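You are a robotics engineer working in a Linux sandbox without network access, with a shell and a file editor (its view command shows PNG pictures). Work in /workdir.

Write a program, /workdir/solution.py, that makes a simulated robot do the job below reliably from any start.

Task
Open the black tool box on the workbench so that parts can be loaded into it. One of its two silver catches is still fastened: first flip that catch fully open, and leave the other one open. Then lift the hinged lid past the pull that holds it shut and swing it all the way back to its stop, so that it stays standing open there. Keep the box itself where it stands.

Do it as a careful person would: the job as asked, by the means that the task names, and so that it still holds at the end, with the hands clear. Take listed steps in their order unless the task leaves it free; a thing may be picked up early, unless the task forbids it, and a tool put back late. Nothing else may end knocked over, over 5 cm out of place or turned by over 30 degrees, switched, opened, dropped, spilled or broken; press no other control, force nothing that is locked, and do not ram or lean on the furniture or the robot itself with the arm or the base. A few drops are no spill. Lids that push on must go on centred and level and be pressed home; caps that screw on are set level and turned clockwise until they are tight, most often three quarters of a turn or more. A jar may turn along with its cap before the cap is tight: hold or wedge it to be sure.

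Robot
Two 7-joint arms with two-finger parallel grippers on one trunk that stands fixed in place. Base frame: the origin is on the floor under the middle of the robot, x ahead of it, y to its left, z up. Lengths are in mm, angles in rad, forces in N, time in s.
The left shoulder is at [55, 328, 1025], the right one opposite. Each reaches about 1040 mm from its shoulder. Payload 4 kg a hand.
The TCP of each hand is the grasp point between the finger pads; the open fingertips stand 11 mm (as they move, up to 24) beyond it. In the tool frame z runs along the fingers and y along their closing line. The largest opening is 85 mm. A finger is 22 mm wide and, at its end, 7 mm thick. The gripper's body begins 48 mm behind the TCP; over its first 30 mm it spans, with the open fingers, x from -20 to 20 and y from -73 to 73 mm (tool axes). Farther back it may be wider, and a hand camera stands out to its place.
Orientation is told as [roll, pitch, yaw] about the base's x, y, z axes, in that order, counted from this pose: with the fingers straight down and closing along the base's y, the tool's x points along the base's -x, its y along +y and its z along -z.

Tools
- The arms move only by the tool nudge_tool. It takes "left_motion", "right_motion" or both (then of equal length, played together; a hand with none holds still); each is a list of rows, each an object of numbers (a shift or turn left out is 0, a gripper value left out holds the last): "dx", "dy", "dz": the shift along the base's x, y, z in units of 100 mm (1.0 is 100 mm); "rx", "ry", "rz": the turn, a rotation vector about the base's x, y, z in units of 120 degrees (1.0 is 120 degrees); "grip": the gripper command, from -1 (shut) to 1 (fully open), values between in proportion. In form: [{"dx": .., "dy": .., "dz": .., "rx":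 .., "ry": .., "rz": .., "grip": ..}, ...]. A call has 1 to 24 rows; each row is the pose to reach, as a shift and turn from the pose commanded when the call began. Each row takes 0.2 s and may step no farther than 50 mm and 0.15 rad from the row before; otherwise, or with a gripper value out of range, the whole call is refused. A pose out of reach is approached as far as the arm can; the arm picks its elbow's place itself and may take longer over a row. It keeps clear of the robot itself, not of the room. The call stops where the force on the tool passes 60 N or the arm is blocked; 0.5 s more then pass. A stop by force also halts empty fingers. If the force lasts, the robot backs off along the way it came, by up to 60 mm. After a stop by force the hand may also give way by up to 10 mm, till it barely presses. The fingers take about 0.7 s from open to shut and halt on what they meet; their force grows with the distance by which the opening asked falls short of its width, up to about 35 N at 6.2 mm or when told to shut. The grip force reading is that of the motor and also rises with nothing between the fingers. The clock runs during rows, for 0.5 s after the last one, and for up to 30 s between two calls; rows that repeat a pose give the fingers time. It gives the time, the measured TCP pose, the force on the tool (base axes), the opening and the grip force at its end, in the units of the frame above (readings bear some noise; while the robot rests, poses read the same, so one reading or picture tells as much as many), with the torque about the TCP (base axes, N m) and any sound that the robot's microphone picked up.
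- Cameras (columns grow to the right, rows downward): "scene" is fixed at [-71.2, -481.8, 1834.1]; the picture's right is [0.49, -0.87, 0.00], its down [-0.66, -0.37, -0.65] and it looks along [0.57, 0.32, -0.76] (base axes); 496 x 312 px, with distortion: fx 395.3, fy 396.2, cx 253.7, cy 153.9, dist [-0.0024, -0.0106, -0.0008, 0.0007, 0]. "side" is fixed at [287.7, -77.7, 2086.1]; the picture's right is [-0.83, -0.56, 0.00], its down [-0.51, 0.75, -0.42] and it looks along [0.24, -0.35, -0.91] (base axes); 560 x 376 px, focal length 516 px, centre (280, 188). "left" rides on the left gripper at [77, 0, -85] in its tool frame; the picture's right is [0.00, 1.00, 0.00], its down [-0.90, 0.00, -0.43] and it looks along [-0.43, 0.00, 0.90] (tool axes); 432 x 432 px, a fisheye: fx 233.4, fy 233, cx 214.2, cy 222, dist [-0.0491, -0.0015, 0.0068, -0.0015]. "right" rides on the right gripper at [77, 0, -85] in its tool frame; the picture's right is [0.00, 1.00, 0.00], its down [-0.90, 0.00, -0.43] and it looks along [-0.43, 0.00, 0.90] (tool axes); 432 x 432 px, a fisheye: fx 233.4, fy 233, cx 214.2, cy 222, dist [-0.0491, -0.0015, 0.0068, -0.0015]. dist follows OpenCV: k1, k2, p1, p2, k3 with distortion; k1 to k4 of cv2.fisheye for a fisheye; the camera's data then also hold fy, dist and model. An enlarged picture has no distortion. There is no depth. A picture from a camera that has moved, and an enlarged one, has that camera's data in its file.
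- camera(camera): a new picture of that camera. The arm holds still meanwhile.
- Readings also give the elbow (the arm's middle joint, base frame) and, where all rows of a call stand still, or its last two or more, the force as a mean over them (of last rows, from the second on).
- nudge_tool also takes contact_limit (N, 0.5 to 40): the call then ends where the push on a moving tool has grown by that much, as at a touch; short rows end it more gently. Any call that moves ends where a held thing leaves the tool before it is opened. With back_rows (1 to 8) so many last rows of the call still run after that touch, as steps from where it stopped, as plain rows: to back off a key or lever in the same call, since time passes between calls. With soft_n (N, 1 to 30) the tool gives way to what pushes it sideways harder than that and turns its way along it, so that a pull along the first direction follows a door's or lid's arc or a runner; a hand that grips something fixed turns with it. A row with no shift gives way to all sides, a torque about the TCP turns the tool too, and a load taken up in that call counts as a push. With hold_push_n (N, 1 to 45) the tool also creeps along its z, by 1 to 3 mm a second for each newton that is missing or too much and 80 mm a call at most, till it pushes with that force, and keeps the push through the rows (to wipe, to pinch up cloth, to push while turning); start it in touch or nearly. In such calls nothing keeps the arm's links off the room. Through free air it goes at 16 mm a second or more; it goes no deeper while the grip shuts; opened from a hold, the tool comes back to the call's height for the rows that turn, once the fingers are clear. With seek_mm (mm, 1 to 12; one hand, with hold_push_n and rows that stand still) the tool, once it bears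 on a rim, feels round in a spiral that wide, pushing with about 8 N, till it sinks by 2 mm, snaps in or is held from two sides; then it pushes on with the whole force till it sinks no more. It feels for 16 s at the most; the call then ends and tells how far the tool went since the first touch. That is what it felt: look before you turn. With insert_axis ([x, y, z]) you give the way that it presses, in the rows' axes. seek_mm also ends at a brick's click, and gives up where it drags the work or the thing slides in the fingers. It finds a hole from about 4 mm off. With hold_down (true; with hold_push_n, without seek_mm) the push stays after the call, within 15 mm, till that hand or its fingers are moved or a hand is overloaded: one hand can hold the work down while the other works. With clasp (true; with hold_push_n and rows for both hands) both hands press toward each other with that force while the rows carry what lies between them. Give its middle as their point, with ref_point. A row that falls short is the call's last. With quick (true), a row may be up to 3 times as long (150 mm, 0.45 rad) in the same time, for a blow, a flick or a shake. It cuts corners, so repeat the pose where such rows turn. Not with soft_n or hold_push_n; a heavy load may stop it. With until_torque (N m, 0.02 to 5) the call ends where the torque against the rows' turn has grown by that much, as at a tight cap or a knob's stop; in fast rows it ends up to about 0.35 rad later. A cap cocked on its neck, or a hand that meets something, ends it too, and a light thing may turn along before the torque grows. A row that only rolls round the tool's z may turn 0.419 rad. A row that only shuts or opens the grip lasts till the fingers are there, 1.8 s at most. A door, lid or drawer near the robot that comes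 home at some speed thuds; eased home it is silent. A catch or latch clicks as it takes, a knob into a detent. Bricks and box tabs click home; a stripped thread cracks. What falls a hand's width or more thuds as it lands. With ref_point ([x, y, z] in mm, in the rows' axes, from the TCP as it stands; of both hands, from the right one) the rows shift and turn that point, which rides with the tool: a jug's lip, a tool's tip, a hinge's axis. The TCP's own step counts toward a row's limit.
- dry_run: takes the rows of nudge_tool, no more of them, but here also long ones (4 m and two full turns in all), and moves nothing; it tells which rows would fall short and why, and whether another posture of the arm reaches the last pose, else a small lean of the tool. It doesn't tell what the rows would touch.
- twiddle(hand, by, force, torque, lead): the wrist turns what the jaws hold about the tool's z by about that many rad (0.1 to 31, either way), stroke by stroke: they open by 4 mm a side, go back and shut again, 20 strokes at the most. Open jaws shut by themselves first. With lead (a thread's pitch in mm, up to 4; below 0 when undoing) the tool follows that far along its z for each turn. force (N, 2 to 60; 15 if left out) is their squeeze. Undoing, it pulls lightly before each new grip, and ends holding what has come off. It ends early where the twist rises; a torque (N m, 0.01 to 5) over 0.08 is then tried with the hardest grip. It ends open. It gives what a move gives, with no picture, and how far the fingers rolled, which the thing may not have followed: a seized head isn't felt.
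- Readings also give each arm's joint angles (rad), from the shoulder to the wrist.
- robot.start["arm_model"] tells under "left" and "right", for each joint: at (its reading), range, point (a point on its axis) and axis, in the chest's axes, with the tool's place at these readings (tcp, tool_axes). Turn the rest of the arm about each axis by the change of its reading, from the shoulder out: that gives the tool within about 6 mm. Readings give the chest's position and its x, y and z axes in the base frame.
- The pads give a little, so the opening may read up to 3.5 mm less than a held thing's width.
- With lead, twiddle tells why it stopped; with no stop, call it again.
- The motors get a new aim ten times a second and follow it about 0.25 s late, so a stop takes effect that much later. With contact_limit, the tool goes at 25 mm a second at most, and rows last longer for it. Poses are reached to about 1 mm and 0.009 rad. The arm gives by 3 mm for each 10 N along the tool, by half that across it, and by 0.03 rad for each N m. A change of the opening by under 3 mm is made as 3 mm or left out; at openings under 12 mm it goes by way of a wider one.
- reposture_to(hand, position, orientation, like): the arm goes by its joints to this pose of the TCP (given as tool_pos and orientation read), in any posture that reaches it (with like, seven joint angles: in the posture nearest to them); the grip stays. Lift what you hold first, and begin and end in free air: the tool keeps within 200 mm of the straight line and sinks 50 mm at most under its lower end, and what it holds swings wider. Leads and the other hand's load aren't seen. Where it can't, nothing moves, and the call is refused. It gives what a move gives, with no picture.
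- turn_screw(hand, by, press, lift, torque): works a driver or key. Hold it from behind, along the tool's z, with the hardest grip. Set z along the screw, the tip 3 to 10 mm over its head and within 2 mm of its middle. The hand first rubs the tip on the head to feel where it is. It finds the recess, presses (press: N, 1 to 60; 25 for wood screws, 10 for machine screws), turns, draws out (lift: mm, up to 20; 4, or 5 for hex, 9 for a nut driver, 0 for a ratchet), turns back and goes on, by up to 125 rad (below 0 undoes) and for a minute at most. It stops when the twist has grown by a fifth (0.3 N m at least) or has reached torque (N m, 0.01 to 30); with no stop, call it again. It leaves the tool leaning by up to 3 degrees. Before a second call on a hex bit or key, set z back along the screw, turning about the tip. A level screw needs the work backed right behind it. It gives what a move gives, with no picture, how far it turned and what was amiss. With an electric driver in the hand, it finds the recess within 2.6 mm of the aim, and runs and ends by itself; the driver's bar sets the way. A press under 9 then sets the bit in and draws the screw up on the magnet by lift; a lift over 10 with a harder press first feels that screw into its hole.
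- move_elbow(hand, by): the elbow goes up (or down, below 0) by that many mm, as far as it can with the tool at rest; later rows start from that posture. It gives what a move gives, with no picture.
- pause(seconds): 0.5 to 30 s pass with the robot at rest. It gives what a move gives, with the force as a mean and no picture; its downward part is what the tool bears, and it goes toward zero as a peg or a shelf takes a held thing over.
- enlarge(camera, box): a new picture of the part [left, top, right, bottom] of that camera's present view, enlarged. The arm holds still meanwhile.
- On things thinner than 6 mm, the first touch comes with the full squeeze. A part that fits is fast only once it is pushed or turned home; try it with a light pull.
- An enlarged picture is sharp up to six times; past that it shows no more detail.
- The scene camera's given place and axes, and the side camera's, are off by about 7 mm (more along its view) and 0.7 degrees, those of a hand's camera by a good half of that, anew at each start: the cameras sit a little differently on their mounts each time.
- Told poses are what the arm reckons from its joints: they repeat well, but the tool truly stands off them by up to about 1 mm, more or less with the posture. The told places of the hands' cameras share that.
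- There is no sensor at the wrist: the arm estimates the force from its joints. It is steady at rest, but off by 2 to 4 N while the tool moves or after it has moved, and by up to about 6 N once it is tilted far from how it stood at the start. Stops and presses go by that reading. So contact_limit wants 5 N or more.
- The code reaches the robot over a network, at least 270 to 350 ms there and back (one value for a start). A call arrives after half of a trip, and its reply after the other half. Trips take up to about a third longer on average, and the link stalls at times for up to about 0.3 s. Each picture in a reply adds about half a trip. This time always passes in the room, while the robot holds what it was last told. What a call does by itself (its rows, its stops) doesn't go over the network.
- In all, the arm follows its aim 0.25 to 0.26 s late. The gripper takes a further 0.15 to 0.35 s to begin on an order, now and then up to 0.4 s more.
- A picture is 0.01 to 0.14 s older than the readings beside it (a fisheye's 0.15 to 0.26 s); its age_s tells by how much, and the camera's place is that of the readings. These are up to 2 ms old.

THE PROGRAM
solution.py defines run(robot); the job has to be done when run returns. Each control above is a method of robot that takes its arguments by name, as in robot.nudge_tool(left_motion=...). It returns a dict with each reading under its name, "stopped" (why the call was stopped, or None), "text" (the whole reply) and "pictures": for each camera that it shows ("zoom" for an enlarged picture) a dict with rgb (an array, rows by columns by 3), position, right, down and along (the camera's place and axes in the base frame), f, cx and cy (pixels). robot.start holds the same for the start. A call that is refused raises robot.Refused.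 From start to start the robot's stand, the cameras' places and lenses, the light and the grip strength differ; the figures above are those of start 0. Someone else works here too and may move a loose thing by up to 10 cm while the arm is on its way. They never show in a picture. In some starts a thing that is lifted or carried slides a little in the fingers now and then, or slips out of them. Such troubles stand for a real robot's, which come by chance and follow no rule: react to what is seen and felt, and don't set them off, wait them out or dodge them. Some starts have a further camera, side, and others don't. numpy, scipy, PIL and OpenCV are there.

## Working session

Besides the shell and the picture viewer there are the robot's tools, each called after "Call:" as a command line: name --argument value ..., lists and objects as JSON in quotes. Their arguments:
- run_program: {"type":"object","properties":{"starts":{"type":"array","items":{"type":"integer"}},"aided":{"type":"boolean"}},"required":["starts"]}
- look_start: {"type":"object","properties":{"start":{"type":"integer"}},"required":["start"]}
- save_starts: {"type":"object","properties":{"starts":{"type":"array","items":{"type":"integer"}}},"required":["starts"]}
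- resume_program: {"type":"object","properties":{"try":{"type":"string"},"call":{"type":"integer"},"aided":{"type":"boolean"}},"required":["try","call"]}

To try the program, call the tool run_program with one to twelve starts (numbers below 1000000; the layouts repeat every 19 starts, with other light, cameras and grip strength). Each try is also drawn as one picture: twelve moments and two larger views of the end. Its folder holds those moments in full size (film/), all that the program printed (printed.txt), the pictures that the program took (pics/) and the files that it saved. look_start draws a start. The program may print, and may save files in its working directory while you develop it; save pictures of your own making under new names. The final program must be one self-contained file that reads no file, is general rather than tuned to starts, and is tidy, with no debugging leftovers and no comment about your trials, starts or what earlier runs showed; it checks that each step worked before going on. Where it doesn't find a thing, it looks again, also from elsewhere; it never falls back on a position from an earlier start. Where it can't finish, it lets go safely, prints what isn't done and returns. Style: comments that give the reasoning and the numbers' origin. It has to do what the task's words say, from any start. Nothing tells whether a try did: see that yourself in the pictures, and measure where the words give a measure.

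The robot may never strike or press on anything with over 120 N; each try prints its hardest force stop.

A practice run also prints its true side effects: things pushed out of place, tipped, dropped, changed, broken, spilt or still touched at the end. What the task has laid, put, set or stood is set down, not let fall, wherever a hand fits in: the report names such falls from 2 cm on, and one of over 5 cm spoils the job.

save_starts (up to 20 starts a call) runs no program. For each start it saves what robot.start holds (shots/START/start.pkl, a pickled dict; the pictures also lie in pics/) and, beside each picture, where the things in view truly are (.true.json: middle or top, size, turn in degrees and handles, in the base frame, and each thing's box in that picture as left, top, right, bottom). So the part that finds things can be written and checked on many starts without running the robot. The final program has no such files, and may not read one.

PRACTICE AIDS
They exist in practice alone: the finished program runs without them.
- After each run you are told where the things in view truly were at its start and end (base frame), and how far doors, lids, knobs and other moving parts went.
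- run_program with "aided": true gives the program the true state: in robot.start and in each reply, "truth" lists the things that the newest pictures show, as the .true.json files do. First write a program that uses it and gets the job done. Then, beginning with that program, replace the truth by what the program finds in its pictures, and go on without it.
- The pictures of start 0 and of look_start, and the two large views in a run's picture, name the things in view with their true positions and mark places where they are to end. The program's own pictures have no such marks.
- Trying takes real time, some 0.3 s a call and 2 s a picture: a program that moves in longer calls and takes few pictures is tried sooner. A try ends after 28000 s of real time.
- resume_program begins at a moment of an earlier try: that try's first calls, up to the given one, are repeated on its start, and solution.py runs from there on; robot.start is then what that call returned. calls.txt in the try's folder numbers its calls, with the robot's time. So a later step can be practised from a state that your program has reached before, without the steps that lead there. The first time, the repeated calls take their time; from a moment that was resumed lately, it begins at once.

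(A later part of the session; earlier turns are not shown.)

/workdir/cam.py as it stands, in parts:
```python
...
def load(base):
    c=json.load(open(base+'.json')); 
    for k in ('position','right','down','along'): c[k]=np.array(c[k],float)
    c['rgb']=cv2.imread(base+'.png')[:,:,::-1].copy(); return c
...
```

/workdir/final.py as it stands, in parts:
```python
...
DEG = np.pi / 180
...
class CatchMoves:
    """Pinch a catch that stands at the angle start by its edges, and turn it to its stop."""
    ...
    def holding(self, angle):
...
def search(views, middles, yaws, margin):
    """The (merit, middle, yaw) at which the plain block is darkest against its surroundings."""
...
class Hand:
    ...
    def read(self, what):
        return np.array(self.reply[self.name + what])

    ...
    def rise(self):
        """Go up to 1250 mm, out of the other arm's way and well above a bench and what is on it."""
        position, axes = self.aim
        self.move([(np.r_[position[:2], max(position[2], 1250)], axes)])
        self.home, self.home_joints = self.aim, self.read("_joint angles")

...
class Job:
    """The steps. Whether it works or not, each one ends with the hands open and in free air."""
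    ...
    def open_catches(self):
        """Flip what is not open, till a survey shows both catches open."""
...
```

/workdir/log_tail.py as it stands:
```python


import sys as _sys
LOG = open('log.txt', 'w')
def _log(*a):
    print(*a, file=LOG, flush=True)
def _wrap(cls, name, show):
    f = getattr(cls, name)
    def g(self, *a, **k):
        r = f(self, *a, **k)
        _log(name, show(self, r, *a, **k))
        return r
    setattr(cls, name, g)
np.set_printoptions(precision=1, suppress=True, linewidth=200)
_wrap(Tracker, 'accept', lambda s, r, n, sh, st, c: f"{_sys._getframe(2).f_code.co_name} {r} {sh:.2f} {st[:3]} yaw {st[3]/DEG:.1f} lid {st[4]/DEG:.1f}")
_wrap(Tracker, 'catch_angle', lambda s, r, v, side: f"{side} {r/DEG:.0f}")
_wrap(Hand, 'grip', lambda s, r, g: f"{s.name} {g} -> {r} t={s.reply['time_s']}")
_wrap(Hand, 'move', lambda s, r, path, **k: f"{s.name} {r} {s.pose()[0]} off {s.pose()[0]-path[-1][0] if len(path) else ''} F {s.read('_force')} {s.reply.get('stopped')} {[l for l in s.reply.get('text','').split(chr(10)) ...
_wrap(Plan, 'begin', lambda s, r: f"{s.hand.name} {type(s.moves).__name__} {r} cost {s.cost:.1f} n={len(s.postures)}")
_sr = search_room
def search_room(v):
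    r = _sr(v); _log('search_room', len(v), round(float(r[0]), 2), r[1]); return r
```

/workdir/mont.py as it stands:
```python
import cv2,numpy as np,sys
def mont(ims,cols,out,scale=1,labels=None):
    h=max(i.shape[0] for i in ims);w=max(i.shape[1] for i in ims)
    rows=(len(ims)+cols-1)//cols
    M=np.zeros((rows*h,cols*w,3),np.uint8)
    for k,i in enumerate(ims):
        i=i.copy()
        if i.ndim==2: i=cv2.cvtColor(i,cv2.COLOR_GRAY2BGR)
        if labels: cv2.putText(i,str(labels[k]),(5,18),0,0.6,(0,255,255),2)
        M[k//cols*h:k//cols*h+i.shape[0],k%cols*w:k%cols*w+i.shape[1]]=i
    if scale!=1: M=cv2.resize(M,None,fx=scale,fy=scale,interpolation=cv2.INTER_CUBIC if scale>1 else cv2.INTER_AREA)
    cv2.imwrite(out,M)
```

Call:
run_program --starts '[19,20,21]'

```text
start 19: the program ran to its end; ended at 168 s after 61 calls; force stops 0; side effects: none; picture: runs/010_start19/film.png
truly, at the start (base frame, mm): tool box right catch middle [489.0, -572.0, 953.0], turned to -0.0 degrees (shut 0.0, open 90.0); tool box lid middle [599.0, -460.0, 970.0], turned to -0.0 degrees (shut 0.0, open 105.0); glue bottle cap middle [410.0, 350.0, 960.0], turned 90.0 degrees; wood glue bottle middle [410.0, 350.0, 875.0], turned 90.0 degrees; wood scrap middle [454.0, 228.0, 808.0], turned 150.0 degrees; steel parts dish middle [470.0, 215.0, 816.0], turned 180.0 degrees; wood scrap middle [488.0, 227.0, 808.0], turned -160.0 degrees; wood scrap middle [455.0, 200.0, 808.0], turned -175.0 degrees; glue dish middle [540.0, 330.0, 813.0], turned 180.0 degrees; wood scrap middle [484.0, 199.0, 809.0], turned -105.0 degrees; hand brush middle [525.0, 100.0, 839.0], turned 180.0 degrees; glue cup middle [615.0, 370.0, 825.0], turned 180.0 degrees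; tool box left catch middle [436.0, -348.0, 901.0], turned to 90.0 degrees (shut 0.0, open 90.0); drill direction switch middle [474.0, -44.0, 964.0], slid to 4.0 (shut -4.0, open 4.0); cordless drill middle [481.0, -40.0, 936.0], turned 0.0 degrees; drill trigger middle [502.0, -40.0, 952.0], slid to -0.0 (shut 0.0, open 9.0)
truly, at the end (base frame, mm): tool box right catch middle [436.0, -573.0, 901.0], turned to 90.0 degrees (shut 0.0, open 90.0); tool box lid middle [774.0, -461.0, 1020.0], turned to 105.0 degrees (shut 0.0, open 105.0); tool box left catch middle [436.0, -349.0, 901.0], turned to 90.0 degrees (shut 0.0, open 90.0); drill direction switch middle [474.0, -44.0, 964.0], slid to 4.0 (shut -4.0, open 4.0); cordless drill middle [481.0, -40.0, 936.0], turned 0.0 degrees; drill trigger middle [502.0, -40.0, 952.0], slid to -0.0 (shut 0.0, open 9.0); drill chuck middle [577.0, -40.0, 996.0], turned to -0.0 degrees (shut 0.0, open 360.0); drill battery middle [480.0, -40.0, 823.0], turned 0.0 degrees; hand brush middle [525.0, 100.0, 839.0], turned 180.0 degrees; tool box middle [599.0, -461.0, 865.0], turned -90.0 degrees
truly, parts that move: tool box right catch turns from 0 (shut) to 90 (open) degrees: -0 at the start, -0 to 90 on the way, 90 at the end; tool box lid turns from 0 (shut) to 105 (open) degrees: -0 at the start, -0 to 105 on the way, 105 at the end; tool box left catch turns from 0 (shut) to 90 (open) degrees: 90 at the start, 90 to 90 on the way, 90 at the end; drill direction switch slides from -4 (shut) to 4 (open) mm: 4 at the start, 4 to 4 on the way, 4 at the end; drill trigger slides from 0 (shut) to 9 (open) mm: -0 at the start, -0 to -0 on the way, -0 at the end; spare bar clamp release tab turns from 0 (shut) to 18 (open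) degrees: -0 at the start, -0 to -0 on the way, -0 at the end; drill chuck turns from 0 (shut) to 360 (open) degrees: -0 at the start, -0 to -0 on the way, -0 at the end
Done: both catches are open and the lid stands at 105 degrees.

start 20: the program ran to its end; ended at 161 s after 61 calls; force stops 0; side effects: none; picture: runs/010_start20/film.png
truly, at the start (base frame, mm): tool box right catch middle [821.0, -58.0, 953.0], turned to -0.0 degrees (shut 0.0, open 90.0); tool box lid middle [820.0, 98.0, 970.0], turned to -0.0 degrees (shut 0.0, open 105.0); drill direction switch middle [437.0, 304.0, 964.0], slid to 4.0 (shut -4.0, open 4.0); cordless drill middle [439.0, 312.0, 936.0], turned 45.0 degrees; drill trigger middle [454.0, 327.0, 952.0], slid to -0.0 (shut 0.0, open 9.0); drill chuck middle [507.0, 380.0, 996.0], turned to -0.0 degrees (shut 0.0, open 360.0)
truly, at the end (base frame, mm): tool box right catch middle [783.0, -97.0, 901.0], turned to 90.0 degrees (shut 0.0, open 90.0); tool box lid middle [943.0, 221.0, 1020.0], turned to 105.0 degrees (shut 0.0, open 105.0); tool box left catch middle [625.0, 61.0, 901.0], turned to 90.0 degrees (shut 0.0, open 90.0); drill direction switch middle [437.0, 304.0, 964.0], slid to 4.0 (shut -4.0, open 4.0); drill chuck middle [507.0, 380.0, 996.0], turned to -0.0 degrees (shut 0.0, open 360.0); drill trigger middle [454.0, 327.0, 952.0], slid to -0.0 (shut 0.0, open 9.0); cordless drill middle [439.0, 312.0, 936.0], turned 45.0 degrees; aluminium ruler middle [1022.0, -194.0, 801.0], turned -132.0 degrees; short video lamp middle [638.0, -680.0, 793.0], turned -135.0 degrees; tool box middle [820.0, 98.0, 865.0], turned -45.0 degrees
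truly, parts that move: tool box right catch turns from 0 (shut) to 90 (open) degrees: -0 at the start, -0 to 90 on the way, 90 at the end; tool box lid turns from 0 (shut) to 105 (open) degrees: -0 at the start, -0 to 105 on the way, 105 at the end; drill direction switch slides from -4 (shut) to 4 (open) mm: 4 at the start, 4 to 4 on the way, 4 at the end; drill trigger slides from 0 (shut) to 9 (open) mm: -0 at the start, -0 to -0 on the way, -0 at the end; drill chuck turns from 0 (shut) to 360 (open) degrees: -0 at the start, -0 to -0 on the way, -0 at the end; tool box left catch turns from 0 (shut) to 90 (open) degrees: 90 at the start, 90 to 90 on the way, 90 at the end; spare bar clamp release tab turns from 0 (shut) to 18 (open) degrees: -0 at the start, -0 to -0 on the way, -0 at the end
Done: both catches are open and the lid stands at 105 degrees.

start 21: the program ran to its end; ended at 162 s after 61 calls; force stops 0; side effects: none; picture: runs/010_start21/film.png
truly, at the start (base frame, mm): tool box right catch middle [857.0, -23.0, 953.0], turned to -0.0 degrees (shut 0.0, open 90.0); tool box lid middle [855.0, 134.0, 970.0], turned to -0.0 degrees (shut 0.0, open 105.0); drill direction switch middle [473.0, 340.0, 964.0], slid to 4.0 (shut -4.0, open 4.0); cordless drill middle [474.0, 347.0, 936.0], turned 45.0 degrees; drill trigger middle [490.0, 362.0, 952.0], slid to -0.0 (shut 0.0, open 9.0); drill chuck middle [542.0, 415.0, 996.0], turned to -0.0 degrees (shut 0.0, open 360.0)
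truly, at the end (base frame, mm): tool box right catch middle [817.0, -61.0, 901.0], turned to 90.0 degrees (shut 0.0, open 90.0); tool box lid middle [978.0, 257.0, 1020.0], turned to 105.0 degrees (shut 0.0, open 105.0); tool box left catch middle [660.0, 98.0, 901.0], turned to 90.0 degrees (shut 0.0, open 90.0); drill direction switch middle [473.0, 340.0, 964.0], slid to 4.0 (shut -4.0, open 4.0); drill chuck middle [542.0, 415.0, 996.0], turned to -0.0 degrees (shut 0.0, open 360.0); drill trigger middle [490.0, 362.0, 952.0], slid to -0.0 (shut 0.0, open 9.0); cordless drill middle [474.0, 347.0, 936.0], turned 45.0 degrees; aluminium ruler middle [1057.0, -159.0, 801.0], turned -132.0 degrees; short video lamp middle [673.0, -645.0, 793.0], turned -135.0 degrees; tool box middle [854.0, 134.0, 865.0], turned -45.0 degrees
truly, parts that move: tool box right catch turns from 0 (shut) to 90 (open) degrees: -0 at the start, -0 to 90 on the way, 90 at the end; tool box lid turns from 0 (shut) to 105 (open) degrees: -0 at the start, -0 to 105 on the way, 105 at the end; drill direction switch slides from -4 (shut) to 4 (open) mm: 4 at the start, 4 to 4 on the way, 4 at the end; drill trigger slides from 0 (shut) to 9 (open) mm: -0 at the start, -0 to -0 on the way, -0 at the end; drill chuck turns from 0 (shut) to 360 (open) degrees: -0 at the start, -0 to -0 on the way, -0 at the end; tool box left catch turns from 0 (shut) to 90 (open) degrees: 90 at the start, 90 to 90 on the way, 90 at the end; spare bar clamp release tab turns from 0 (shut) to 18 (open) degrees: -0 at the start, -0 to -0 on the way, -0 at the end
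Done: both catches are open and the lid stands at 105 degrees.
```

```bash
cd /workdir && cut -c1-150 runs/010_start19/log.txt; for s in 20 21; do grep -v '^move\|^grip' runs/010_start$s/log.txt | cut -c1-120; grep -i 'sound\|hear\|False' runs/010_start$s/log.txt | cut -c1-200; done
```

```text
move left True [ 373.8  335.2 1250. ] off [-0.2  0.2  0. ] F [-2.2  1.2 -1.5] None []
move right True [ 262.2 -377.7 1250.5] off [ 0.   0.  -0.1] F [ 0.   0.  -0.1] None []
search_room 2 0.24 [ 707. -458.  950.   -0.]
begin right SurveyMoves True cost 0.7 n=58
accept find_box True 0.94 [ 707.4 -459.9  930.1] yaw -0.0 lid -0.0
catch_angle 1 90
catch_angle -1 0
begin right CatchMoves True cost 5.2 n=54
move right True [ 401.5 -571.8 1166.3] off [-0.  -0.1  0.3] F [1.1 1.  0.3] None []
accept find_box True 0.83 [ 707.3 -460.7  929.1] yaw 0.2 lid 0.0
move right True [ 435.9 -573.4 1092.4] off [ 0.2  0.3 -0.2] F [-1.1  1.5 -0.9] None []
accept find_box True 0.81 [ 706.2 -460.6  928.1] yaw 0.2 lid 0.0
move right True [ 463.9 -573.  1027.7] off [-0.3  0.3 -0.4] F [-1.4  0.3 -0.2] None []
accept find_box True 0.62 [ 706.3 -460.3  927.4] yaw 0.2 lid 0.0
move right True [ 463.9 -573.2 1028. ] off [-0.5  0.2  0.6] F [-1.5  0.3  0. ] None []
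grip right 60.0 -> 59.9 t=45.6
move right True [ 481.4 -573.3  991.1] off [ 0.1 -0.  -0.1] F [-0.9  1.   0.4] None []
grip right 0 -> 40.0 t=50.0
move right True [ 397.4 -573.6  908.9] off [1.9 0.1 4.9] F [ 0.9  4.3 13.5] None []
grip right 0 -> 40.0 t=60.4
grip right 66.0 -> 66.4 t=63.1
move right True [ 374.2 -573.9  962.3] off [-0.4 -0.2 -0.3] F [-0.2  2.5 -0.5] None []
grip right 85.0 -> 85.1 t=67.1
move right True [ 401.1 -572.8 1163.6] off [0.1 0.8 0.2] F [-0.7  1.4 -0.1] None []
begin right SurveyMoves True cost 1.0 n=58
accept find_box True 0.90 [ 705.6 -459.7  928.4] yaw 0.3 lid 0.0
catch_angle 1 90
catch_angle -1 90
begin right LidMoves True cost 2.8 n=30
begin left LipMoves True cost 2.5 n=61
accept find_box True 0.84 [ 705.2 -461.8  928.1] yaw 0.2 lid 0.0
move left True [ 331.3 -354.1 1106.9] off [0.5 0.2 0.1] F [-2.3 -0.3  0.2] None []
accept find_box True 0.82 [ 705.7 -461.   928. ] yaw 0.1 lid 0.0
move left True [ 388.3 -387.6 1024. ] off [ 0.5  0.1 -0. ] F [-1.7 -0.1  0.5] None []
accept find_box True 0.85 [ 706.  -461.2  927.9] yaw 0.1 lid 0.0
move left True [ 440.9 -419.6  933.2] off [0.5 0.5 0.3] F [-0.2 -1.3 -0.3] None []
accept find_box False 0.45 [ 705.7 -461.4  928.3] yaw 0.1 lid -0.0
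move left True [ 440.3 -419.7  932.6] off [-0.1  0.4 -0.3] F [-0.2 -1.3  0.2] None []
grip left 0 -> 0.0 t=108.7
move left True [ 468.7 -438.   921.9] off [ 0.2 -0.4  0.4] F [-1.7  0.1 -0.5] None []
move left True [ 473.4 -437.8  972.8] off [-0.4 -0.2 -0.1] F [-1.8  0.3 -3.8] None []
accept find_lid True 0.82 [ 704.5 -461.9  927.9] yaw 0.1 lid 12.0
move right True [ 465.4 -550.1 1018.2] off [0.6 0.2 0.4] F [-2.4  3.5 -1. ] None []
move right True [ 524.9 -520.5  996.2] off [0.6 0.  0.1] F [-1.2  1.8 -1.4] None []
move right True [ 529.9 -520.7 1028.8] off [-0.  -0.2 -0.2] F [-2.7  3.1 -2.9] None []
move left True [ 432.1 -414.   974.5] off [-0.  -0.4  0.4] F [-0.4 -1.4  0.1] None []
move left True [ 329.6 -223.5 1106.7] off [-0.4  0.3  0.1] F [-1.  -1.2 -1.2] None []
grip left 85.0 -> 85.1 t=131.3
accept find_lid True 0.69 [ 705.3 -462.1  928.3] yaw 0.1 lid 13.8
move right True [ 649.9 -520.6 1157.4] off [-0.2 -0.2  0. ] F [ 1.   2.6 -2.6] None []
move right True [ 639.7 -525.2 1136.2] off [-0.2  0.3  0.1] F [-0.1  2.8 -1.3] None []
accept find_lid True 0.77 [ 705.8 -462.8  927.5] yaw 0.2 lid 69.3
move right True [ 592.2 -545.  1111.1] off [-0.4 -0.3  0.6] F [-1.8  3.5 -2.6] None []
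move right True [ 627.8 -527.9 1119.9] off [ 0.2 -0.2  0.2] F [-1.8  4.4 -1.5] None []
grip right 20 -> 20.4 t=151.2
grip right 0 -> 3.9 t=153.1
move right True [ 752.  -527.8 1130.7] off [ 1.  -0.6  0.5] F [0.  1.1 0.1] None []
grip right 40 -> 40.0 t=160.8
move right True [ 665.7 -569.6 1161.2] off [-0.3  0.2 -0. ] F [-0.7  3.5 -1.4] None []
grip right 85.0 -> 85.1 t=165.3
move right True [ 475.5 -667.7 1236.8] off [-0.4  0.1  0.2] F [-1.2  2.1 -1.6] None []
accept find_lid True 0.89 [ 706.3 -463.1  927.1] yaw 0.2 lid 105.3
search_room 2 0.29 [891.8 172.5 935.    0.8]
begin right SurveyMoves True cost 0.4 n=57
accept find_box True 0.92 [895.6 176.3 929.6] yaw 45.3 lid 0.0
catch_angle 1 90
catch_angle -1 0
begin right CatchMoves True cost 2.7 n=48
accept find_box True 0.85 [895.8 175.3 928.6] yaw 45.1 lid 0.0
accept find_box True 0.79 [895.1 175.2 927.5] yaw 45.2 lid 0.0
accept find_box True 0.86 [895.5 175.4 927.6] yaw 45.2 lid 0.0
begin right SurveyMoves True cost 0.3 n=58
accept find_box True 0.89 [893.9 175.4 928.2] yaw 45.2 lid 0.0
catch_angle 1 84
catch_angle -1 90
begin right LipMoves True cost 1.3 n=55
begin left LidMoves True cost 3.9 n=48
accept find_box True 0.92 [894.4 174.6 928. ] yaw 45.1 lid 0.0
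accept find_box True 0.91 [894.5 173.8 927.8] yaw 45.1 lid 0.0
accept find_box True 0.94 [894.6 173.5 927.5] yaw 45.2 lid 0.0
accept find_box True 0.68 [894.4 173.5 928.2] yaw 45.1 lid -0.0
accept find_lid True 0.89 [894.3 173.7 928.3] yaw 45.1 lid 10.0
accept find_lid True 0.73 [895.3 173.3 928. ] yaw 45.1 lid 18.0
accept find_lid True 0.81 [895.6 173.9 926.9] yaw 45.0 lid 69.1
accept find_lid True 0.83 [895.5 174.3 926.6] yaw 45.0 lid 105.1
search_room 2 0.31 [938.1 225.2 920.    0.8]
begin right SurveyMoves True cost 0.4 n=58
accept find_box True 0.92 [931.1 213.3 931.2] yaw 45.1 lid -0.0
catch_angle 1 87
catch_angle -1 0
begin right CatchMoves True cost 2.9 n=43
accept find_box True 0.91 [932.3 211.8 930.9] yaw 45.0 lid -0.0
accept find_box True 0.89 [931.5 211.2 929.4] yaw 45.0 lid 0.0
accept find_box True 0.72 [931.4 211.5 929.3] yaw 45.0 lid 0.0
begin right SurveyMoves True cost 0.2 n=58
accept find_box True 0.89 [930.3 211.3 930. ] yaw 44.8 lid 0.0
catch_angle 1 87
catch_angle -1 90
begin right LipMoves True cost 1.4 n=53
begin left LidMoves True cost 3.6 n=47
accept find_box True 0.86 [929.6 210.6 929.5] yaw 44.8 lid 0.0
accept find_box True 0.91 [929.8 209.7 929.9] yaw 44.8 lid 0.0
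accept find_box True 0.96 [930.1 209.5 930.5] yaw 44.8 lid -0.0
accept find_box True 0.71 [929.5 209.6 929.1] yaw 44.9 lid 0.0
accept find_lid True 0.84 [929.3 209.8 929.3] yaw 44.8 lid 10.4
accept find_lid True 0.76 [929.4 209.2 929.4] yaw 44.8 lid 18.6
accept find_lid True 0.83 [929.3 209.5 928.6] yaw 44.9 lid 69.4
accept find_lid True 0.86 [929.1 210.  928.4] yaw 45.0 lid 105.0
```

View /workdir/runs/010_start19/film.png

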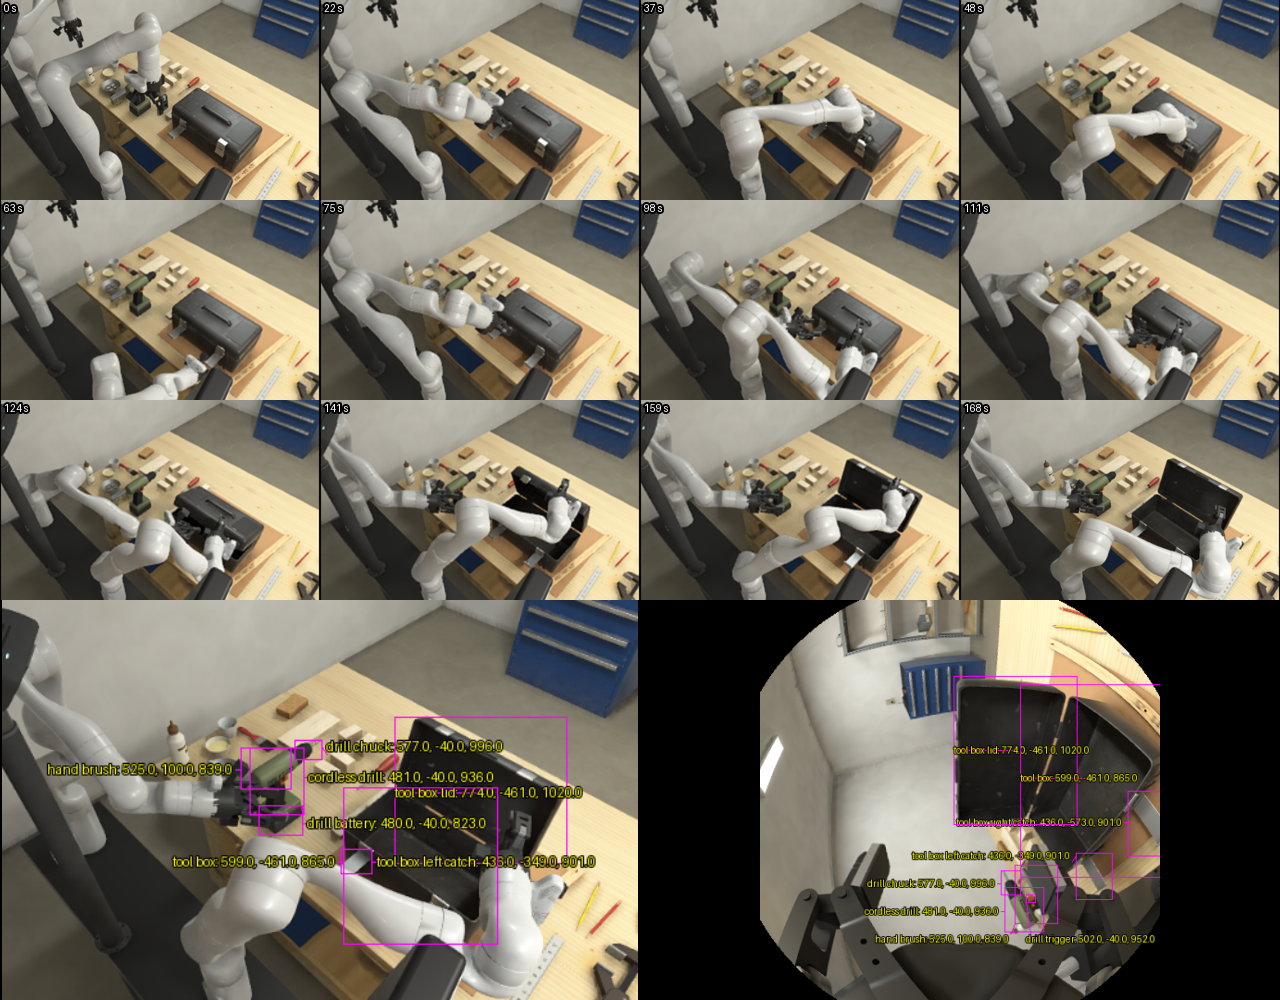

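```bash
cd /workdir && cat > truth_tail.py <<'EOF'

import pickle
JOINTS = []
def _things(r):
    t = r.get('truth') or []
    if isinstance(t, dict): t = t.get('things', t)
    return {x['name']: x for x in t}
def _state(r):
    T = _things(r)
    return {k: (T[n]['now'], T[n].get('pivot')) for k, n in (('C', 'tool box right catch'), ('L', 'tool box lid')) if n in T}
def _rec(s, r, *a, **k):
    JOINTS.append((s.name, s.read('_joint angles'), s.reply['time_s'])); pickle.dump(JOINTS, open('joints.pkl', 'wb'))
    return '      TRUTH %s' % _state(s.reply)
_wrap(Hand, 'move', _rec); _wrap(Hand, 'grip', _rec); _wrap(Hand, 'take_posture', _rec)
EOF
cat > fault1.py <<'EOF'

_ci = CatchMoves.__init__
COUNT = [0]
_fc = Job.flip_catch
def _flip(self, side, angle):
    COUNT[0] += 1
    return _fc(self, side, angle)
Job.flip_catch = _flip
def _init(self, side, pitch, start):
    _ci(self, side, pitch, start)
    if COUNT[0] == 1:
        self.arc = [self.holding(a) for a in np.linspace(start, CUT[0] * DEG, 24)[1:]]
CatchMoves.__init__ = _init
CUT = [0]
def run(robot):
    x = _things(robot.start)['tool box lid']['pivot'][0]
    CUT[0] = 40 if x < 800 else 65 if x < 910 else 20
    job = Job(robot)
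    for hand in job.hands: hand.rise()
    job.open_catches()
EOF
cat final.py log_tail.py truth_tail.py fault1.py > solution.py; python - <<'EOF'
import json,glob
for s in (0,1,2):
    seen={}
    for f in glob.glob(f'/workdir/shots/{s}/pics/*.true.json'):
        t=json.load(open(f)); t=t.get('things',t) if isinstance(t,dict) else t
        for x in t:
            if 'lamp' in x['name'] or 'stand' in x['name'] or 'tripod' in x['name']: seen[x['name']]=x
    print(s,seen)
EOF
```

```text
0 {}
1 {}
2 {}
```

Call:
run_program --starts '[0,1,2]' --aided true

```text
start 0: the program ran to its end; ended at 129 s after 45 calls; force stops 0; side effects: none; picture: runs/011_start0/film.png
truly, at the start (base frame, mm): tool box right catch middle [489.0, -572.0, 953.0], turned to -0.0 degrees (shut 0.0, open 90.0); tool box lid middle [599.0, -460.0, 970.0], turned to -0.0 degrees (shut 0.0, open 105.0); glue bottle cap middle [410.0, 350.0, 960.0], turned 90.0 degrees; wood glue bottle middle [410.0, 350.0, 875.0], turned 90.0 degrees; wood scrap middle [454.0, 228.0, 808.0], turned 150.0 degrees; steel parts dish middle [470.0, 215.0, 816.0], turned 180.0 degrees; wood scrap middle [488.0, 227.0, 808.0], turned -160.0 degrees; wood scrap middle [455.0, 200.0, 808.0], turned -175.0 degrees; glue dish middle [540.0, 330.0, 813.0], turned 180.0 degrees; wood scrap middle [484.0, 199.0, 809.0], turned -105.0 degrees; hand brush middle [525.0, 100.0, 839.0], turned 180.0 degrees; tool box left catch middle [436.0, -348.0, 901.0], turned to 90.0 degrees (shut 0.0, open 90.0); glue cup middle [615.0, 370.0, 825.0], turned 180.0 degrees; drill direction switch middle [474.0, -44.0, 964.0], slid to 4.0 (shut -4.0, open 4.0); cordless drill middle [481.0, -40.0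, 936.0], turned 0.0 degrees; drill trigger middle [502.0, -40.0, 952.0], slid to -0.0 (shut 0.0, open 9.0)
truly, at the end (base frame, mm): tool box right catch middle [435.0, -574.0, 901.0], turned to 90.0 degrees (shut 0.0, open 90.0); tool box lid middle [597.0, -462.0, 970.0], turned to -0.0 degrees (shut 0.0, open 105.0); glue bottle cap middle [410.0, 350.0, 960.0], turned 90.0 degrees; tool box left catch middle [435.0, -350.0, 901.0], turned to 90.0 degrees (shut 0.0, open 90.0); wood glue bottle middle [410.0, 350.0, 875.0], turned 90.0 degrees; tool box middle [598.0, -462.0, 865.0], turned -90.0 degrees
truly, parts that move: tool box right catch turns from 0 (shut) to 90 (open) degrees: -0 at the start, -0 to 90 on the way, 90 at the end; tool box lid turns from 0 (shut) to 105 (open) degrees: -0 at the start, -0 to -0 on the way, -0 at the end; tool box left catch turns from 0 (shut) to 90 (open) degrees: 90 at the start, 90 to 90 on the way, 90 at the end; drill direction switch slides from -4 (shut) to 4 (open) mm: 4 at the start, 4 to 4 on the way, 4 at the end; drill trigger slides from 0 (shut) to 9 (open) mm: -0 at the start, -0 to -0 on the way, -0 at the end; spare bar clamp release tab turns from 0 (shut) to 18 (open) degrees: -0 at the start, -0 to -0 on the way, -0 at the end

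start 1: the program ran to its end; ended at 112 s after 45 calls; force stops 0; side effects: none; picture: runs/011_start1/film.png
truly, at the start (base frame, mm): tool box right catch middle [821.0, -58.0, 953.0], turned to -0.0 degrees (shut 0.0, open 90.0); tool box lid middle [820.0, 98.0, 970.0], turned to -0.0 degrees (shut 0.0, open 105.0); drill direction switch middle [437.0, 304.0, 964.0], slid to 4.0 (shut -4.0, open 4.0); cordless drill middle [439.0, 312.0, 936.0], turned 45.0 degrees; drill trigger middle [454.0, 327.0, 952.0], slid to -0.0 (shut 0.0, open 9.0); drill chuck middle [507.0, 380.0, 996.0], turned to -0.0 degrees (shut 0.0, open 360.0)
truly, at the end (base frame, mm): tool box right catch middle [785.0, -97.0, 901.0], turned to 90.0 degrees (shut 0.0, open 90.0); tool box lid middle [820.0, 97.0, 970.0], turned to -0.0 degrees (shut 0.0, open 105.0); tool box left catch middle [626.0, 61.0, 901.0], turned to 90.0 degrees (shut 0.0, open 90.0); drill direction switch middle [437.0, 304.0, 964.0], slid to 4.0 (shut -4.0, open 4.0); cordless drill middle [439.0, 312.0, 936.0], turned 45.0 degrees; drill trigger middle [454.0, 327.0, 952.0], slid to -0.0 (shut 0.0, open 9.0); drill chuck middle [507.0, 380.0, 996.0], turned to -0.0 degrees (shut 0.0, open 360.0); tool box middle [820.0, 98.0, 865.0], turned -45.0 degrees
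truly, parts that move: tool box right catch turns from 0 (shut) to 90 (open) degrees: -0 at the start, -0 to 90 on the way, 90 at the end; tool box lid turns from 0 (shut) to 105 (open) degrees: -0 at the start, -0 to -0 on the way, -0 at the end; drill direction switch slides from -4 (shut) to 4 (open) mm: 4 at the start, 4 to 4 on the way, 4 at the end; drill trigger slides from 0 (shut) to 9 (open) mm: -0 at the start, -0 to -0 on the way, -0 at the end; drill chuck turns from 0 (shut) to 360 (open) degrees: -0 at the start, -0 to -0 on the way, -0 at the end; tool box left catch turns from 0 (shut) to 90 (open) degrees: 90 at the start, 90 to 90 on the way, 90 at the end; spare bar clamp release tab turns from 0 (shut) to 18 (open) degrees: -0 at the start, -0 to -0 on the way, -0 at the end

start 2: the program ran to its end; ended at 107 s after 45 calls; force stops 0; side effects: none; picture: runs/011_start2/film.png
truly, at the start (base frame, mm): tool box right catch middle [857.0, -23.0, 953.0], turned to -0.0 degrees (shut 0.0, open 90.0); tool box lid middle [855.0, 134.0, 970.0], turned to -0.0 degrees (shut 0.0, open 105.0); drill direction switch middle [473.0, 340.0, 964.0], slid to 4.0 (shut -4.0, open 4.0); cordless drill middle [474.0, 347.0, 936.0], turned 45.0 degrees; drill trigger middle [490.0, 362.0, 952.0], slid to -0.0 (shut 0.0, open 9.0); drill chuck middle [542.0, 415.0, 996.0], turned to -0.0 degrees (shut 0.0, open 360.0)
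truly, at the end (base frame, mm): tool box right catch middle [816.0, -62.0, 901.0], turned to 90.0 degrees (shut 0.0, open 90.0); tool box lid middle [853.0, 132.0, 970.0], turned to -0.0 degrees (shut 0.0, open 105.0); tool box left catch middle [659.0, 97.0, 901.0], turned to 90.0 degrees (shut 0.0, open 90.0); drill direction switch middle [473.0, 340.0, 964.0], slid to 4.0 (shut -4.0, open 4.0); cordless drill middle [474.0, 347.0, 936.0], turned 45.0 degrees; drill trigger middle [490.0, 362.0, 952.0], slid to -0.0 (shut 0.0, open 9.0); drill chuck middle [542.0, 415.0, 996.0], turned to -0.0 degrees (shut 0.0, open 360.0); tool box middle [854.0, 132.0, 865.0], turned -45.0 degrees
truly, parts that move: tool box right catch turns from 0 (shut) to 90 (open) degrees: -0 at the start, -0 to 90 on the way, 90 at the end; tool box lid turns from 0 (shut) to 105 (open) degrees: -0 at the start, -0 to -0 on the way, -0 at the end; drill direction switch slides from -4 (shut) to 4 (open) mm: 4 at the start, 4 to 4 on the way, 4 at the end; drill trigger slides from 0 (shut) to 9 (open) mm: -0 at the start, -0 to -0 on the way, -0 at the end; drill chuck turns from 0 (shut) to 360 (open) degrees: -0 at the start, -0 to -0 on the way, -0 at the end; tool box left catch turns from 0 (shut) to 90 (open) degrees: 90 at the start, 90 to 90 on the way, 90 at the end; spare bar clamp release tab turns from 0 (shut) to 18 (open) degrees: -0 at the start, -0 to -0 on the way, -0 at the end
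```

```bash
cd /workdir && for s in 0 1 2; do echo == $s; python - <<EOF
import re
L=open('runs/011_start$s/log.txt').read().split('\n')
out=[]
for l in L:
    if 'TRUTH' in l:
        m=re.search(r"'C': \(([-\d.]+), (\[.*?\])",l)
        if out and m and not l.startswith('take'): out[-1]+=' C=%s %s'%m.groups()
    else: out.append(l[:110])
print('\n'.join(o for o in out if not o.startswith('grip right 85') and ('C=-0.0' not in o or 'grip' in o)))
EOF
done
```

```text
== 0
search_room 2 0.24 [ 707. -458.  940.   -0.]
begin right SurveyMoves True cost 0.8 n=58
accept find_box True 0.93 [ 707.3 -460.9  929.5] yaw 0.0 lid 0.0
catch_angle 1 90
catch_angle -1 0
begin right CatchMoves True cost 5.1 n=54
accept find_box True 0.90 [ 706.4 -460.7  928.1] yaw 0.2 lid 0.0
accept find_box True 0.82 [ 706.  -459.5  927.9] yaw 0.1 lid -0.0
accept find_box True 0.68 [ 706.9 -460.   927.8] yaw 0.1 lid 0.0
grip right 60.0 -> 60.4 t=47.0 C=-0.0 [489.0, -572.0, 900.0]
grip right 0 -> 39.9 t=51.6 C=0.0 [489.0, -572.0, 900.0]
move right True [ 425.8 -572.6  967.8] off [ 0.6 -0.1  1.2] F [ 3.4 -0.3  2.3] None [] C=39.5 [489.0, -573.0, 900.0]
grip right 0 -> 39.9 t=58.6 C=40.5 [489.0, -573.0, 900.0]
grip right 66.0 -> 66.3 t=60.9 C=40.7 [489.0, -573.0, 900.0]
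move right True [ 404.5 -572.7 1025.6] off [ 0.2 -0.1  0.3] F [ 1.1 -1.  -2.2] None [] C=40.7 [489.0, -573.0, 900.0]
move right True [ 401.3 -572.2 1163.5] off [-0.1  0.4 -0.2] F [ 0.   0.7 -1.6] None [] C=40.7 [489.0, -573.0, 900.0]
begin right SurveyMoves True cost 1.1 n=58
accept find_box True 0.86 [ 706.6 -459.5  928.2] yaw 0.1 lid 0.0
catch_angle 1 90
catch_angle -1 39
begin right CatchMoves True cost 5.0 n=51
move right True [ 401.1 -572.5 1163.8] off [-0.  -0.3 -0.4] F [-0.4  0.6 -0.1] None [] C=40.7 [489.0, -573.0, 900.0]
accept find_box True 0.86 [ 706.5 -460.2  928.3] yaw 0.2 lid 0.0
move right True [ 434.5 -573.  1091.8] off [-0.4  0.3  0.1] F [-0.4 -1.6 -0.4] None [] C=40.7 [489.0, -573.0, 900.0]
accept find_box True 0.80 [ 706.1 -460.1  928.4] yaw 0.2 lid 0.0
move right True [ 391.7 -574.1  989.7] off [-0.4 -0.9 -0.2] F [-0.4 -1.7 -2. ] None [] C=40.7 [489.0, -573.0, 900.0]
accept find_box True 0.80 [ 705.7 -462.1  927.4] yaw -0.1 lid 0.0
move right True [ 391.1 -574.1  988.7] off [-0.1 -0.3 -0.2] F [ 0.1 -1.4 -1.4] None [] C=40.7 [489.0, -573.0, 900.0]
grip right 60.0 -> 60.4 t=97.7 C=40.7 [489.0, -573.0, 900.0]
move right True [ 424.3 -573.6  966.8] off [-0.5  0.2 -0.3] F [ 1.1 -2.4 -2. ] None [] C=40.7 [489.0, -573.0, 900.0]
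grip right 0 -> 39.9 t=102.7 C=40.7 [489.0, -574.0, 900.0]
move right True [ 396.2 -573.1  908.5] off [1.9 0.7 4.6] F [ 2.6 -0.6 13.6] None [] C=90.0 [487.0, -573.0, 900.0]
grip right 0 -> 39.9 t=113.4 C=90.0 [487.0, -574.0, 900.0]
grip right 66.0 -> 66.0 t=115.8 C=90.0 [487.0, -574.0, 900.0]
move right True [ 373.1 -573.8  962.1] off [-0.2 -0.1 -0.4] F [ 1.  -0.7 -2.3] None [] C=90.0 [487.0, -574.0, 900.0]
move right True [ 400.1 -573.3 1163.7] off [0.3 0.5 0.4] F [ 1.  -0.2 -2.7] None [] C=90.0 [487.0, -574.0, 900.0]
begin right SurveyMoves True cost 1.0 n=58
accept find_box True 0.89 [ 705.4 -461.8  928.3] yaw -0.1 lid 0.0
catch_angle 1 87
catch_angle -1 90

== 1
search_room 2 0.32 [892.2 180.1 925.    0.8]
begin right SurveyMoves True cost 0.4 n=59
accept find_box True 0.92 [895.3 175.8 929.8] yaw 45.3 lid -0.0
catch_angle 1 87
catch_angle -1 0
begin right CatchMoves True cost 2.7 n=48
accept find_box True 0.85 [895.3 175.2 929.1] yaw 45.4 lid 0.0
accept find_box True 0.74 [894.8 175.2 927.9] yaw 45.4 lid 0.0
accept find_box True 0.89 [895.3 174.9 927.5] yaw 45.3 lid 0.0
grip right 60.0 -> 60.3 t=36.8 C=-0.0 [821.0, -59.0, 900.0]
grip right 0 -> 40.0 t=41.8 C=0.1 [821.0, -59.0, 900.0]
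move right True [ 762.3 -118.6  935.1] off [0.8 1.1 0.3] F [4.1 4.1 0.1] None [] C=67.9 [821.0, -59.0, 900.0]
grip right 0 -> 40.0 t=48.7 C=68.7 [821.0, -59.0, 900.0]
grip right 66.0 -> 66.4 t=50.7 C=69.0 [820.0, -59.0, 900.0]
move right True [ 745.1 -136.6  989.4] off [-0.2 -0.6 -0.1] F [ 0.3 -1.6 -1.6] None [] C=69.0 [820.0, -59.0, 900.0]
move right True [ 738.3 -143.8 1142.6] off [ 0.3 -0.4 -0.6] F [ 2.2 -0.7 -0.6] None [] C=69.0 [820.0, -59.0, 900.0]
begin right SurveyMoves True cost 0.3 n=59
accept find_box True 0.92 [894.8 174.8 928.2] yaw 45.2 lid 0.0
catch_angle 1 90
catch_angle -1 69
begin right CatchMoves True cost 2.3 n=45
move right True [ 736.5 -143.6 1144.1] off [-0.4 -0.4  0.2] F [ 1.4 -1.5 -1.1] None [] C=69.0 [820.0, -59.0, 900.0]
accept find_box True 0.85 [894.8 174.2 928.2] yaw 45.2 lid 0.0
move right True [ 769.4 -111.2 1078.9] off [-0.   0.1  0.5] F [-0.7 -2.7 -1.5] None [] C=69.0 [820.0, -59.0, 900.0]
accept find_box True 0.80 [894.8 174.7 927.9] yaw 45.3 lid -0.0
move right True [ 733.9 -147.8  945.8] off [ 0.6 -0.3  0.1] F [ 1.2 -0.2 -0.6] None [] C=69.0 [820.0, -59.0, 900.0]
accept find_box True 0.76 [895.  173.4 928.3] yaw 45.4 lid 0.0
move right True [ 734.5 -149.5  945.9] off [ 0.4 -0.5 -0.2] F [ 1.2 -0.3  0.9] None [] C=69.0 [820.0, -59.0, 900.0]
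grip right 60.0 -> 60.3 t=82.6 C=69.0 [820.0, -59.0, 900.0]
move right True [ 759.7 -123.   931.6] off [-0.2 -0.2  1.1] F [ 3.5 -3.8 -0.4] None [] C=69.0 [820.0, -59.0, 900.0]
grip right 0 -> 40.0 t=87.7 C=69.1 [821.0, -59.0, 900.0]
move right True [ 756.2 -126.4  903.9] off [0.3 0.5 3.4] F [4.8 1.4 4.7] None [] C=90.0 [822.0, -60.0, 900.0]
grip right 0 -> 40.0 t=98.3 C=90.0 [822.0, -60.0, 900.0]
grip right 66.0 -> 66.4 t=101.7 C=90.0 [822.0, -60.0, 900.0]
move right True [ 739.5 -143.3  955. ] off [-0.3 -0.1 -0.2] F [ 0.7 -0.6 -3.3] None [] C=90.0 [822.0, -60.0, 900.0]
move right True [ 738.7 -145.1 1143.3] off [ 0.7 -0.1 -0.7] F [ 1.1 -0.1 -2.4] None [] C=90.0 [822.0, -60.0, 900.0]
begin right SurveyMoves True cost 0.3 n=58
accept find_box True 0.88 [894.8 174.4 928.8] yaw 45.3 lid 0.0
catch_angle 1 90
catch_angle -1 90

== 2
search_room 2 0.33 [934.1 212.2 940.    0.8]
begin right SurveyMoves True cost 0.4 n=58
accept find_box True 0.93 [933.7 208.6 930.3] yaw 44.6 lid -0.0
catch_angle 1 90
catch_angle -1 0
begin right CatchMoves True cost 2.9 n=45
accept find_box True 0.90 [933.4 210.  930.7] yaw 44.9 lid -0.0
accept find_box True 0.88 [932.3 210.3 929.6] yaw 45.0 lid -0.0
accept find_box True 0.75 [932.3 210.3 929.3] yaw 45.1 lid -0.0
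grip right 60.0 -> 60.5 t=38.7 C=-0.0 [856.0, -23.0, 900.0]
grip right 0 -> 40.2 t=43.7 C=0.0 [857.0, -23.0, 900.0]
move right True [830.  -51.2 977.8] off [0.5 0.  1.8] F [ 3.  -0.2  3. ] None [] C=19.0 [857.0, -24.0, 900.0]
grip right 0 -> 40.2 t=50.6 C=19.4 [857.0, -24.0, 900.0]
grip right 66.0 -> 65.9 t=52.5 C=19.8 [857.0, -24.0, 900.0]
move right True [ 813.3  -67.4 1031.1] off [-0.2 -0.1 -0.5] F [ 1.5 -1.2 -0.6] None [] C=19.8 [857.0, -24.0, 900.0]
move right True [ 753.6 -126.9 1119.9] off [-0.8 -0.4  0.1] F [ 1.1 -1.4  1. ] None [] C=19.8 [857.0, -24.0, 900.0]
begin right SurveyMoves True cost 0.2 n=58
accept find_box True 0.92 [932.5 210.3 929.9] yaw 44.9 lid 0.0
catch_angle 1 90
catch_angle -1 18
begin right CatchMoves True cost 2.6 n=44
move right True [ 753.3 -126.2 1121. ] off [-0.3 -0.3  0.6] F [ 0.4 -0.2  0.5] None [] C=19.8 [857.0, -24.0, 900.0]
accept find_box True 0.91 [933.3 209.5 929.9] yaw 44.9 lid -0.0
move right True [ 794.9  -87.  1063.3] off [ 0.3 -0.1 -0.6] F [ 1.  -0.6  1.1] None [] C=19.8 [857.0, -24.0, 900.0]
accept find_box True 0.81 [933.1 209.2 929.3] yaw 44.9 lid 0.0
move right True [805.9 -75.3 995.6] off [-0.4  0.1  0. ] F [ 0.7 -1.   0.7] None [] C=19.8 [857.0, -24.0, 900.0]
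accept find_box True 0.82 [932.9 209.1 929.5] yaw 45.0 lid 0.0
move right True [806.2 -75.7 996. ] off [-0.1 -0.1  0.2] F [ 1.1 -0.5  0.1] None [] C=19.8 [857.0, -24.0, 900.0]
grip right 60.0 -> 60.1 t=80.3 C=19.8 [857.0, -24.0, 900.0]
move right True [831.7 -50.4 977.7] off [ 0.2 -0.   0.1] F [ 1.2 -1.1  1.5] None [] C=19.8 [857.0, -24.0, 900.0]
grip right 0 -> 40.2 t=84.6 C=19.7 [857.0, -24.0, 900.0]
move right True [794.2 -86.3 909.2] off [ 2.1  3.5 11.8] F [ 2.1  1.6 11.1] None [] C=90.0 [853.0, -25.0, 900.0]
grip right 0 -> 40.2 t=95.2 C=90.0 [853.0, -25.0, 900.0]
grip right 66.0 -> 65.9 t=97.7 C=90.0 [853.0, -25.0, 900.0]
move right True [ 774.2 -106.6  947.2] off [-0.6  0.4 -0.8] F [ 2.2 -0.5  0.2] None [] C=90.0 [853.0, -25.0, 900.0]
move right True [ 754.5 -127.1 1119.2] off [ 0.1  0.3 -0.8] F [ 0.9  0.2 -0.1] None [] C=90.0 [853.0, -25.0, 900.0]
begin right SurveyMoves True cost 0.2 n=58
accept find_box True 0.88 [931.1 208.2 929.9] yaw 44.8 lid -0.0
catch_angle 1 90
catch_angle -1 90
```

```bash
cd /workdir && for s in 0 1 2; do echo == $s; grep TRUTH runs/011_start$s/log.txt | grep "'C': (90" | head -4 | cut -c1-140; done; grep -rh -o '"name": "[^"]*"' shots/*/pics/*.true.json runs/*/pics/*.json 2>/dev/null | sort | uniq -c | sort -rn | awk '{$1=$1};1' | tr '\n' ';' | cut -c1-1500; python - <<'EOF'
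import pickle,glob
seen={}
for f in ('runs/009_start3/dump.pkl','runs/009_start4/dump.pkl'):
    seen={}
    for d in pickle.load(open(f,'rb')):
        t=d['reply'].get('truth') or []
        t=t.get('things',t) if isinstance(t,dict) else t
        for x in t:
            if any(w in x['name'] for w in ('lamp','stand','tripod','light','camera')): seen[x['name']]=x
    print(f,seen)
EOF
```

```text
== 0
move       TRUTH {'C': (90.0, [487.0, -573.0, 900.0]), 'L': (-0.0, [704.0, -462.0, 928.0])}
grip       TRUTH {'C': (90.0, [487.0, -574.0, 900.0]), 'L': (-0.0, [704.0, -462.0, 928.0])}
grip       TRUTH {'C': (90.0, [487.0, -574.0, 900.0]), 'L': (-0.0, [704.0, -462.0, 928.0])}
move       TRUTH {'C': (90.0, [487.0, -574.0, 900.0]), 'L': (-0.0, [704.0, -462.0, 928.0])}
== 1
move       TRUTH {'C': (90.0, [822.0, -60.0, 900.0]), 'L': (-0.0, [895.0, 173.0, 928.0])}
grip       TRUTH {'C': (90.0, [822.0, -60.0, 900.0]), 'L': (-0.0, [895.0, 173.0, 928.0])}
grip       TRUTH {'C': (90.0, [822.0, -60.0, 900.0]), 'L': (-0.0, [895.0, 173.0, 928.0])}
move       TRUTH {'C': (90.0, [822.0, -60.0, 900.0]), 'L': (-0.0, [895.0, 173.0, 928.0])}
== 2
move       TRUTH {'C': (90.0, [853.0, -25.0, 900.0]), 'L': (-0.0, [930.0, 207.0, 928.0])}
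grip       TRUTH {'C': (90.0, [853.0, -25.0, 900.0]), 'L': (-0.0, [930.0, 207.0, 928.0])}
grip       TRUTH {'C': (90.0, [853.0, -25.0, 900.0]), 'L': (-0.0, [930.0, 207.0, 928.0])}
move       TRUTH {'C': (90.0, [853.0, -25.0, 900.0]), 'L': (-0.0, [930.0, 207.0, 928.0])}
76 "name": "tool box right catch";76 "name": "tool box lid";76 "name": "drill direction switch";76 "name": "cordless drill";64 "name": "drill chuck";48 "name": "wood scrap";28 "name": "drill trigger";16 "name": "tool box left catch";12 "name": "wood glue bottle";12 "name": "steel parts dish";12 "name": "hand brush";12 "name": "glue dish";12 "name": "glue cup";12 "name": "glue bottle cap";
runs/009_start3/dump.pkl {'spare bar clamp release tab': {'name': 'spare bar clamp release tab', 'centre': [565.0, -937.0, 815.0], 'moves': 'turns', 'axis': [0.0, 0.02, -1.0], 'pivot': [569.0, -958.0, 815.0], 'now': -0.0, 'shut_open': [0.0, 18.0]}}
runs/009_start4/dump.pkl {'spare bar clamp release tab': {'name': 'spare bar clamp release tab', 'centre': [1133.0, -263.0, 815.0], 'moves': 'turns', 'axis': [-0.01, 0.01, -1.0], 'pivot': [1151.0, -274.0, 815.0], 'now': -0.0, 'shut_open': [0.0, 18.0]}, 'short video lamp': {'name': 'short video lamp', 'centre': [638.0, -680.0, 793.0], 'size': [601.0, 524.0, 1588.0], 'yaw': -135.0, 'tilt': 0, 'foot_top_z': [-1.0, 1587.0]}}
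```

```bash
cd /workdir && ls runs/010_start19/film runs/010_start19/pics | head -70 | tr '\n' ' '; python - <<'EOF'
import cv2,glob
from mont import mont
fs=['shots/0/pics/000_side.png','shots/1/pics/000_side.png','shots/0/pics/000_scene.png','shots/1/pics/000_scene.png']
fs=[glob.glob(f.replace('000_','*'))[0] for f in fs]+sorted(glob.glob('runs/010_start19/film/*.png'))[4:6]
mont([cv2.imread(f) for f in fs],3,'v/a.png',labels=[f[-22:] for f in fs])
EOF
```

```text
runs/010_start19/film: 00_0s.png 01_22s.png 02_37s.png 03_48s.png 04_63s.png 05_75s.png 06_98s.png 07_111s.png 08_124s.png 09_141s.png 10_159s.png 11_168s.png  runs/010_start19/pics: 000_left.json 000_left.png 000_right.json 000_right.png 000_scene.json 000_scene.png 000_side.json 000_side.png 003_scene.json 003_scene.png 004_side.json 004_side.png 007_right.json 007_right.png 011_right.json 011_right.png 014_right.json 014_right.png 016_right.json 016_right.png 035_right.json 035_right.png 040_right.json 040_right.png 042_left.json 042_left.png 045_left.json 045_left.png 048_left.json 048_left.png 054_right.json 054_right.png 064_left.json 064_left.png 069_left.json 069_left.png 082_left.json 082_left.png 
```

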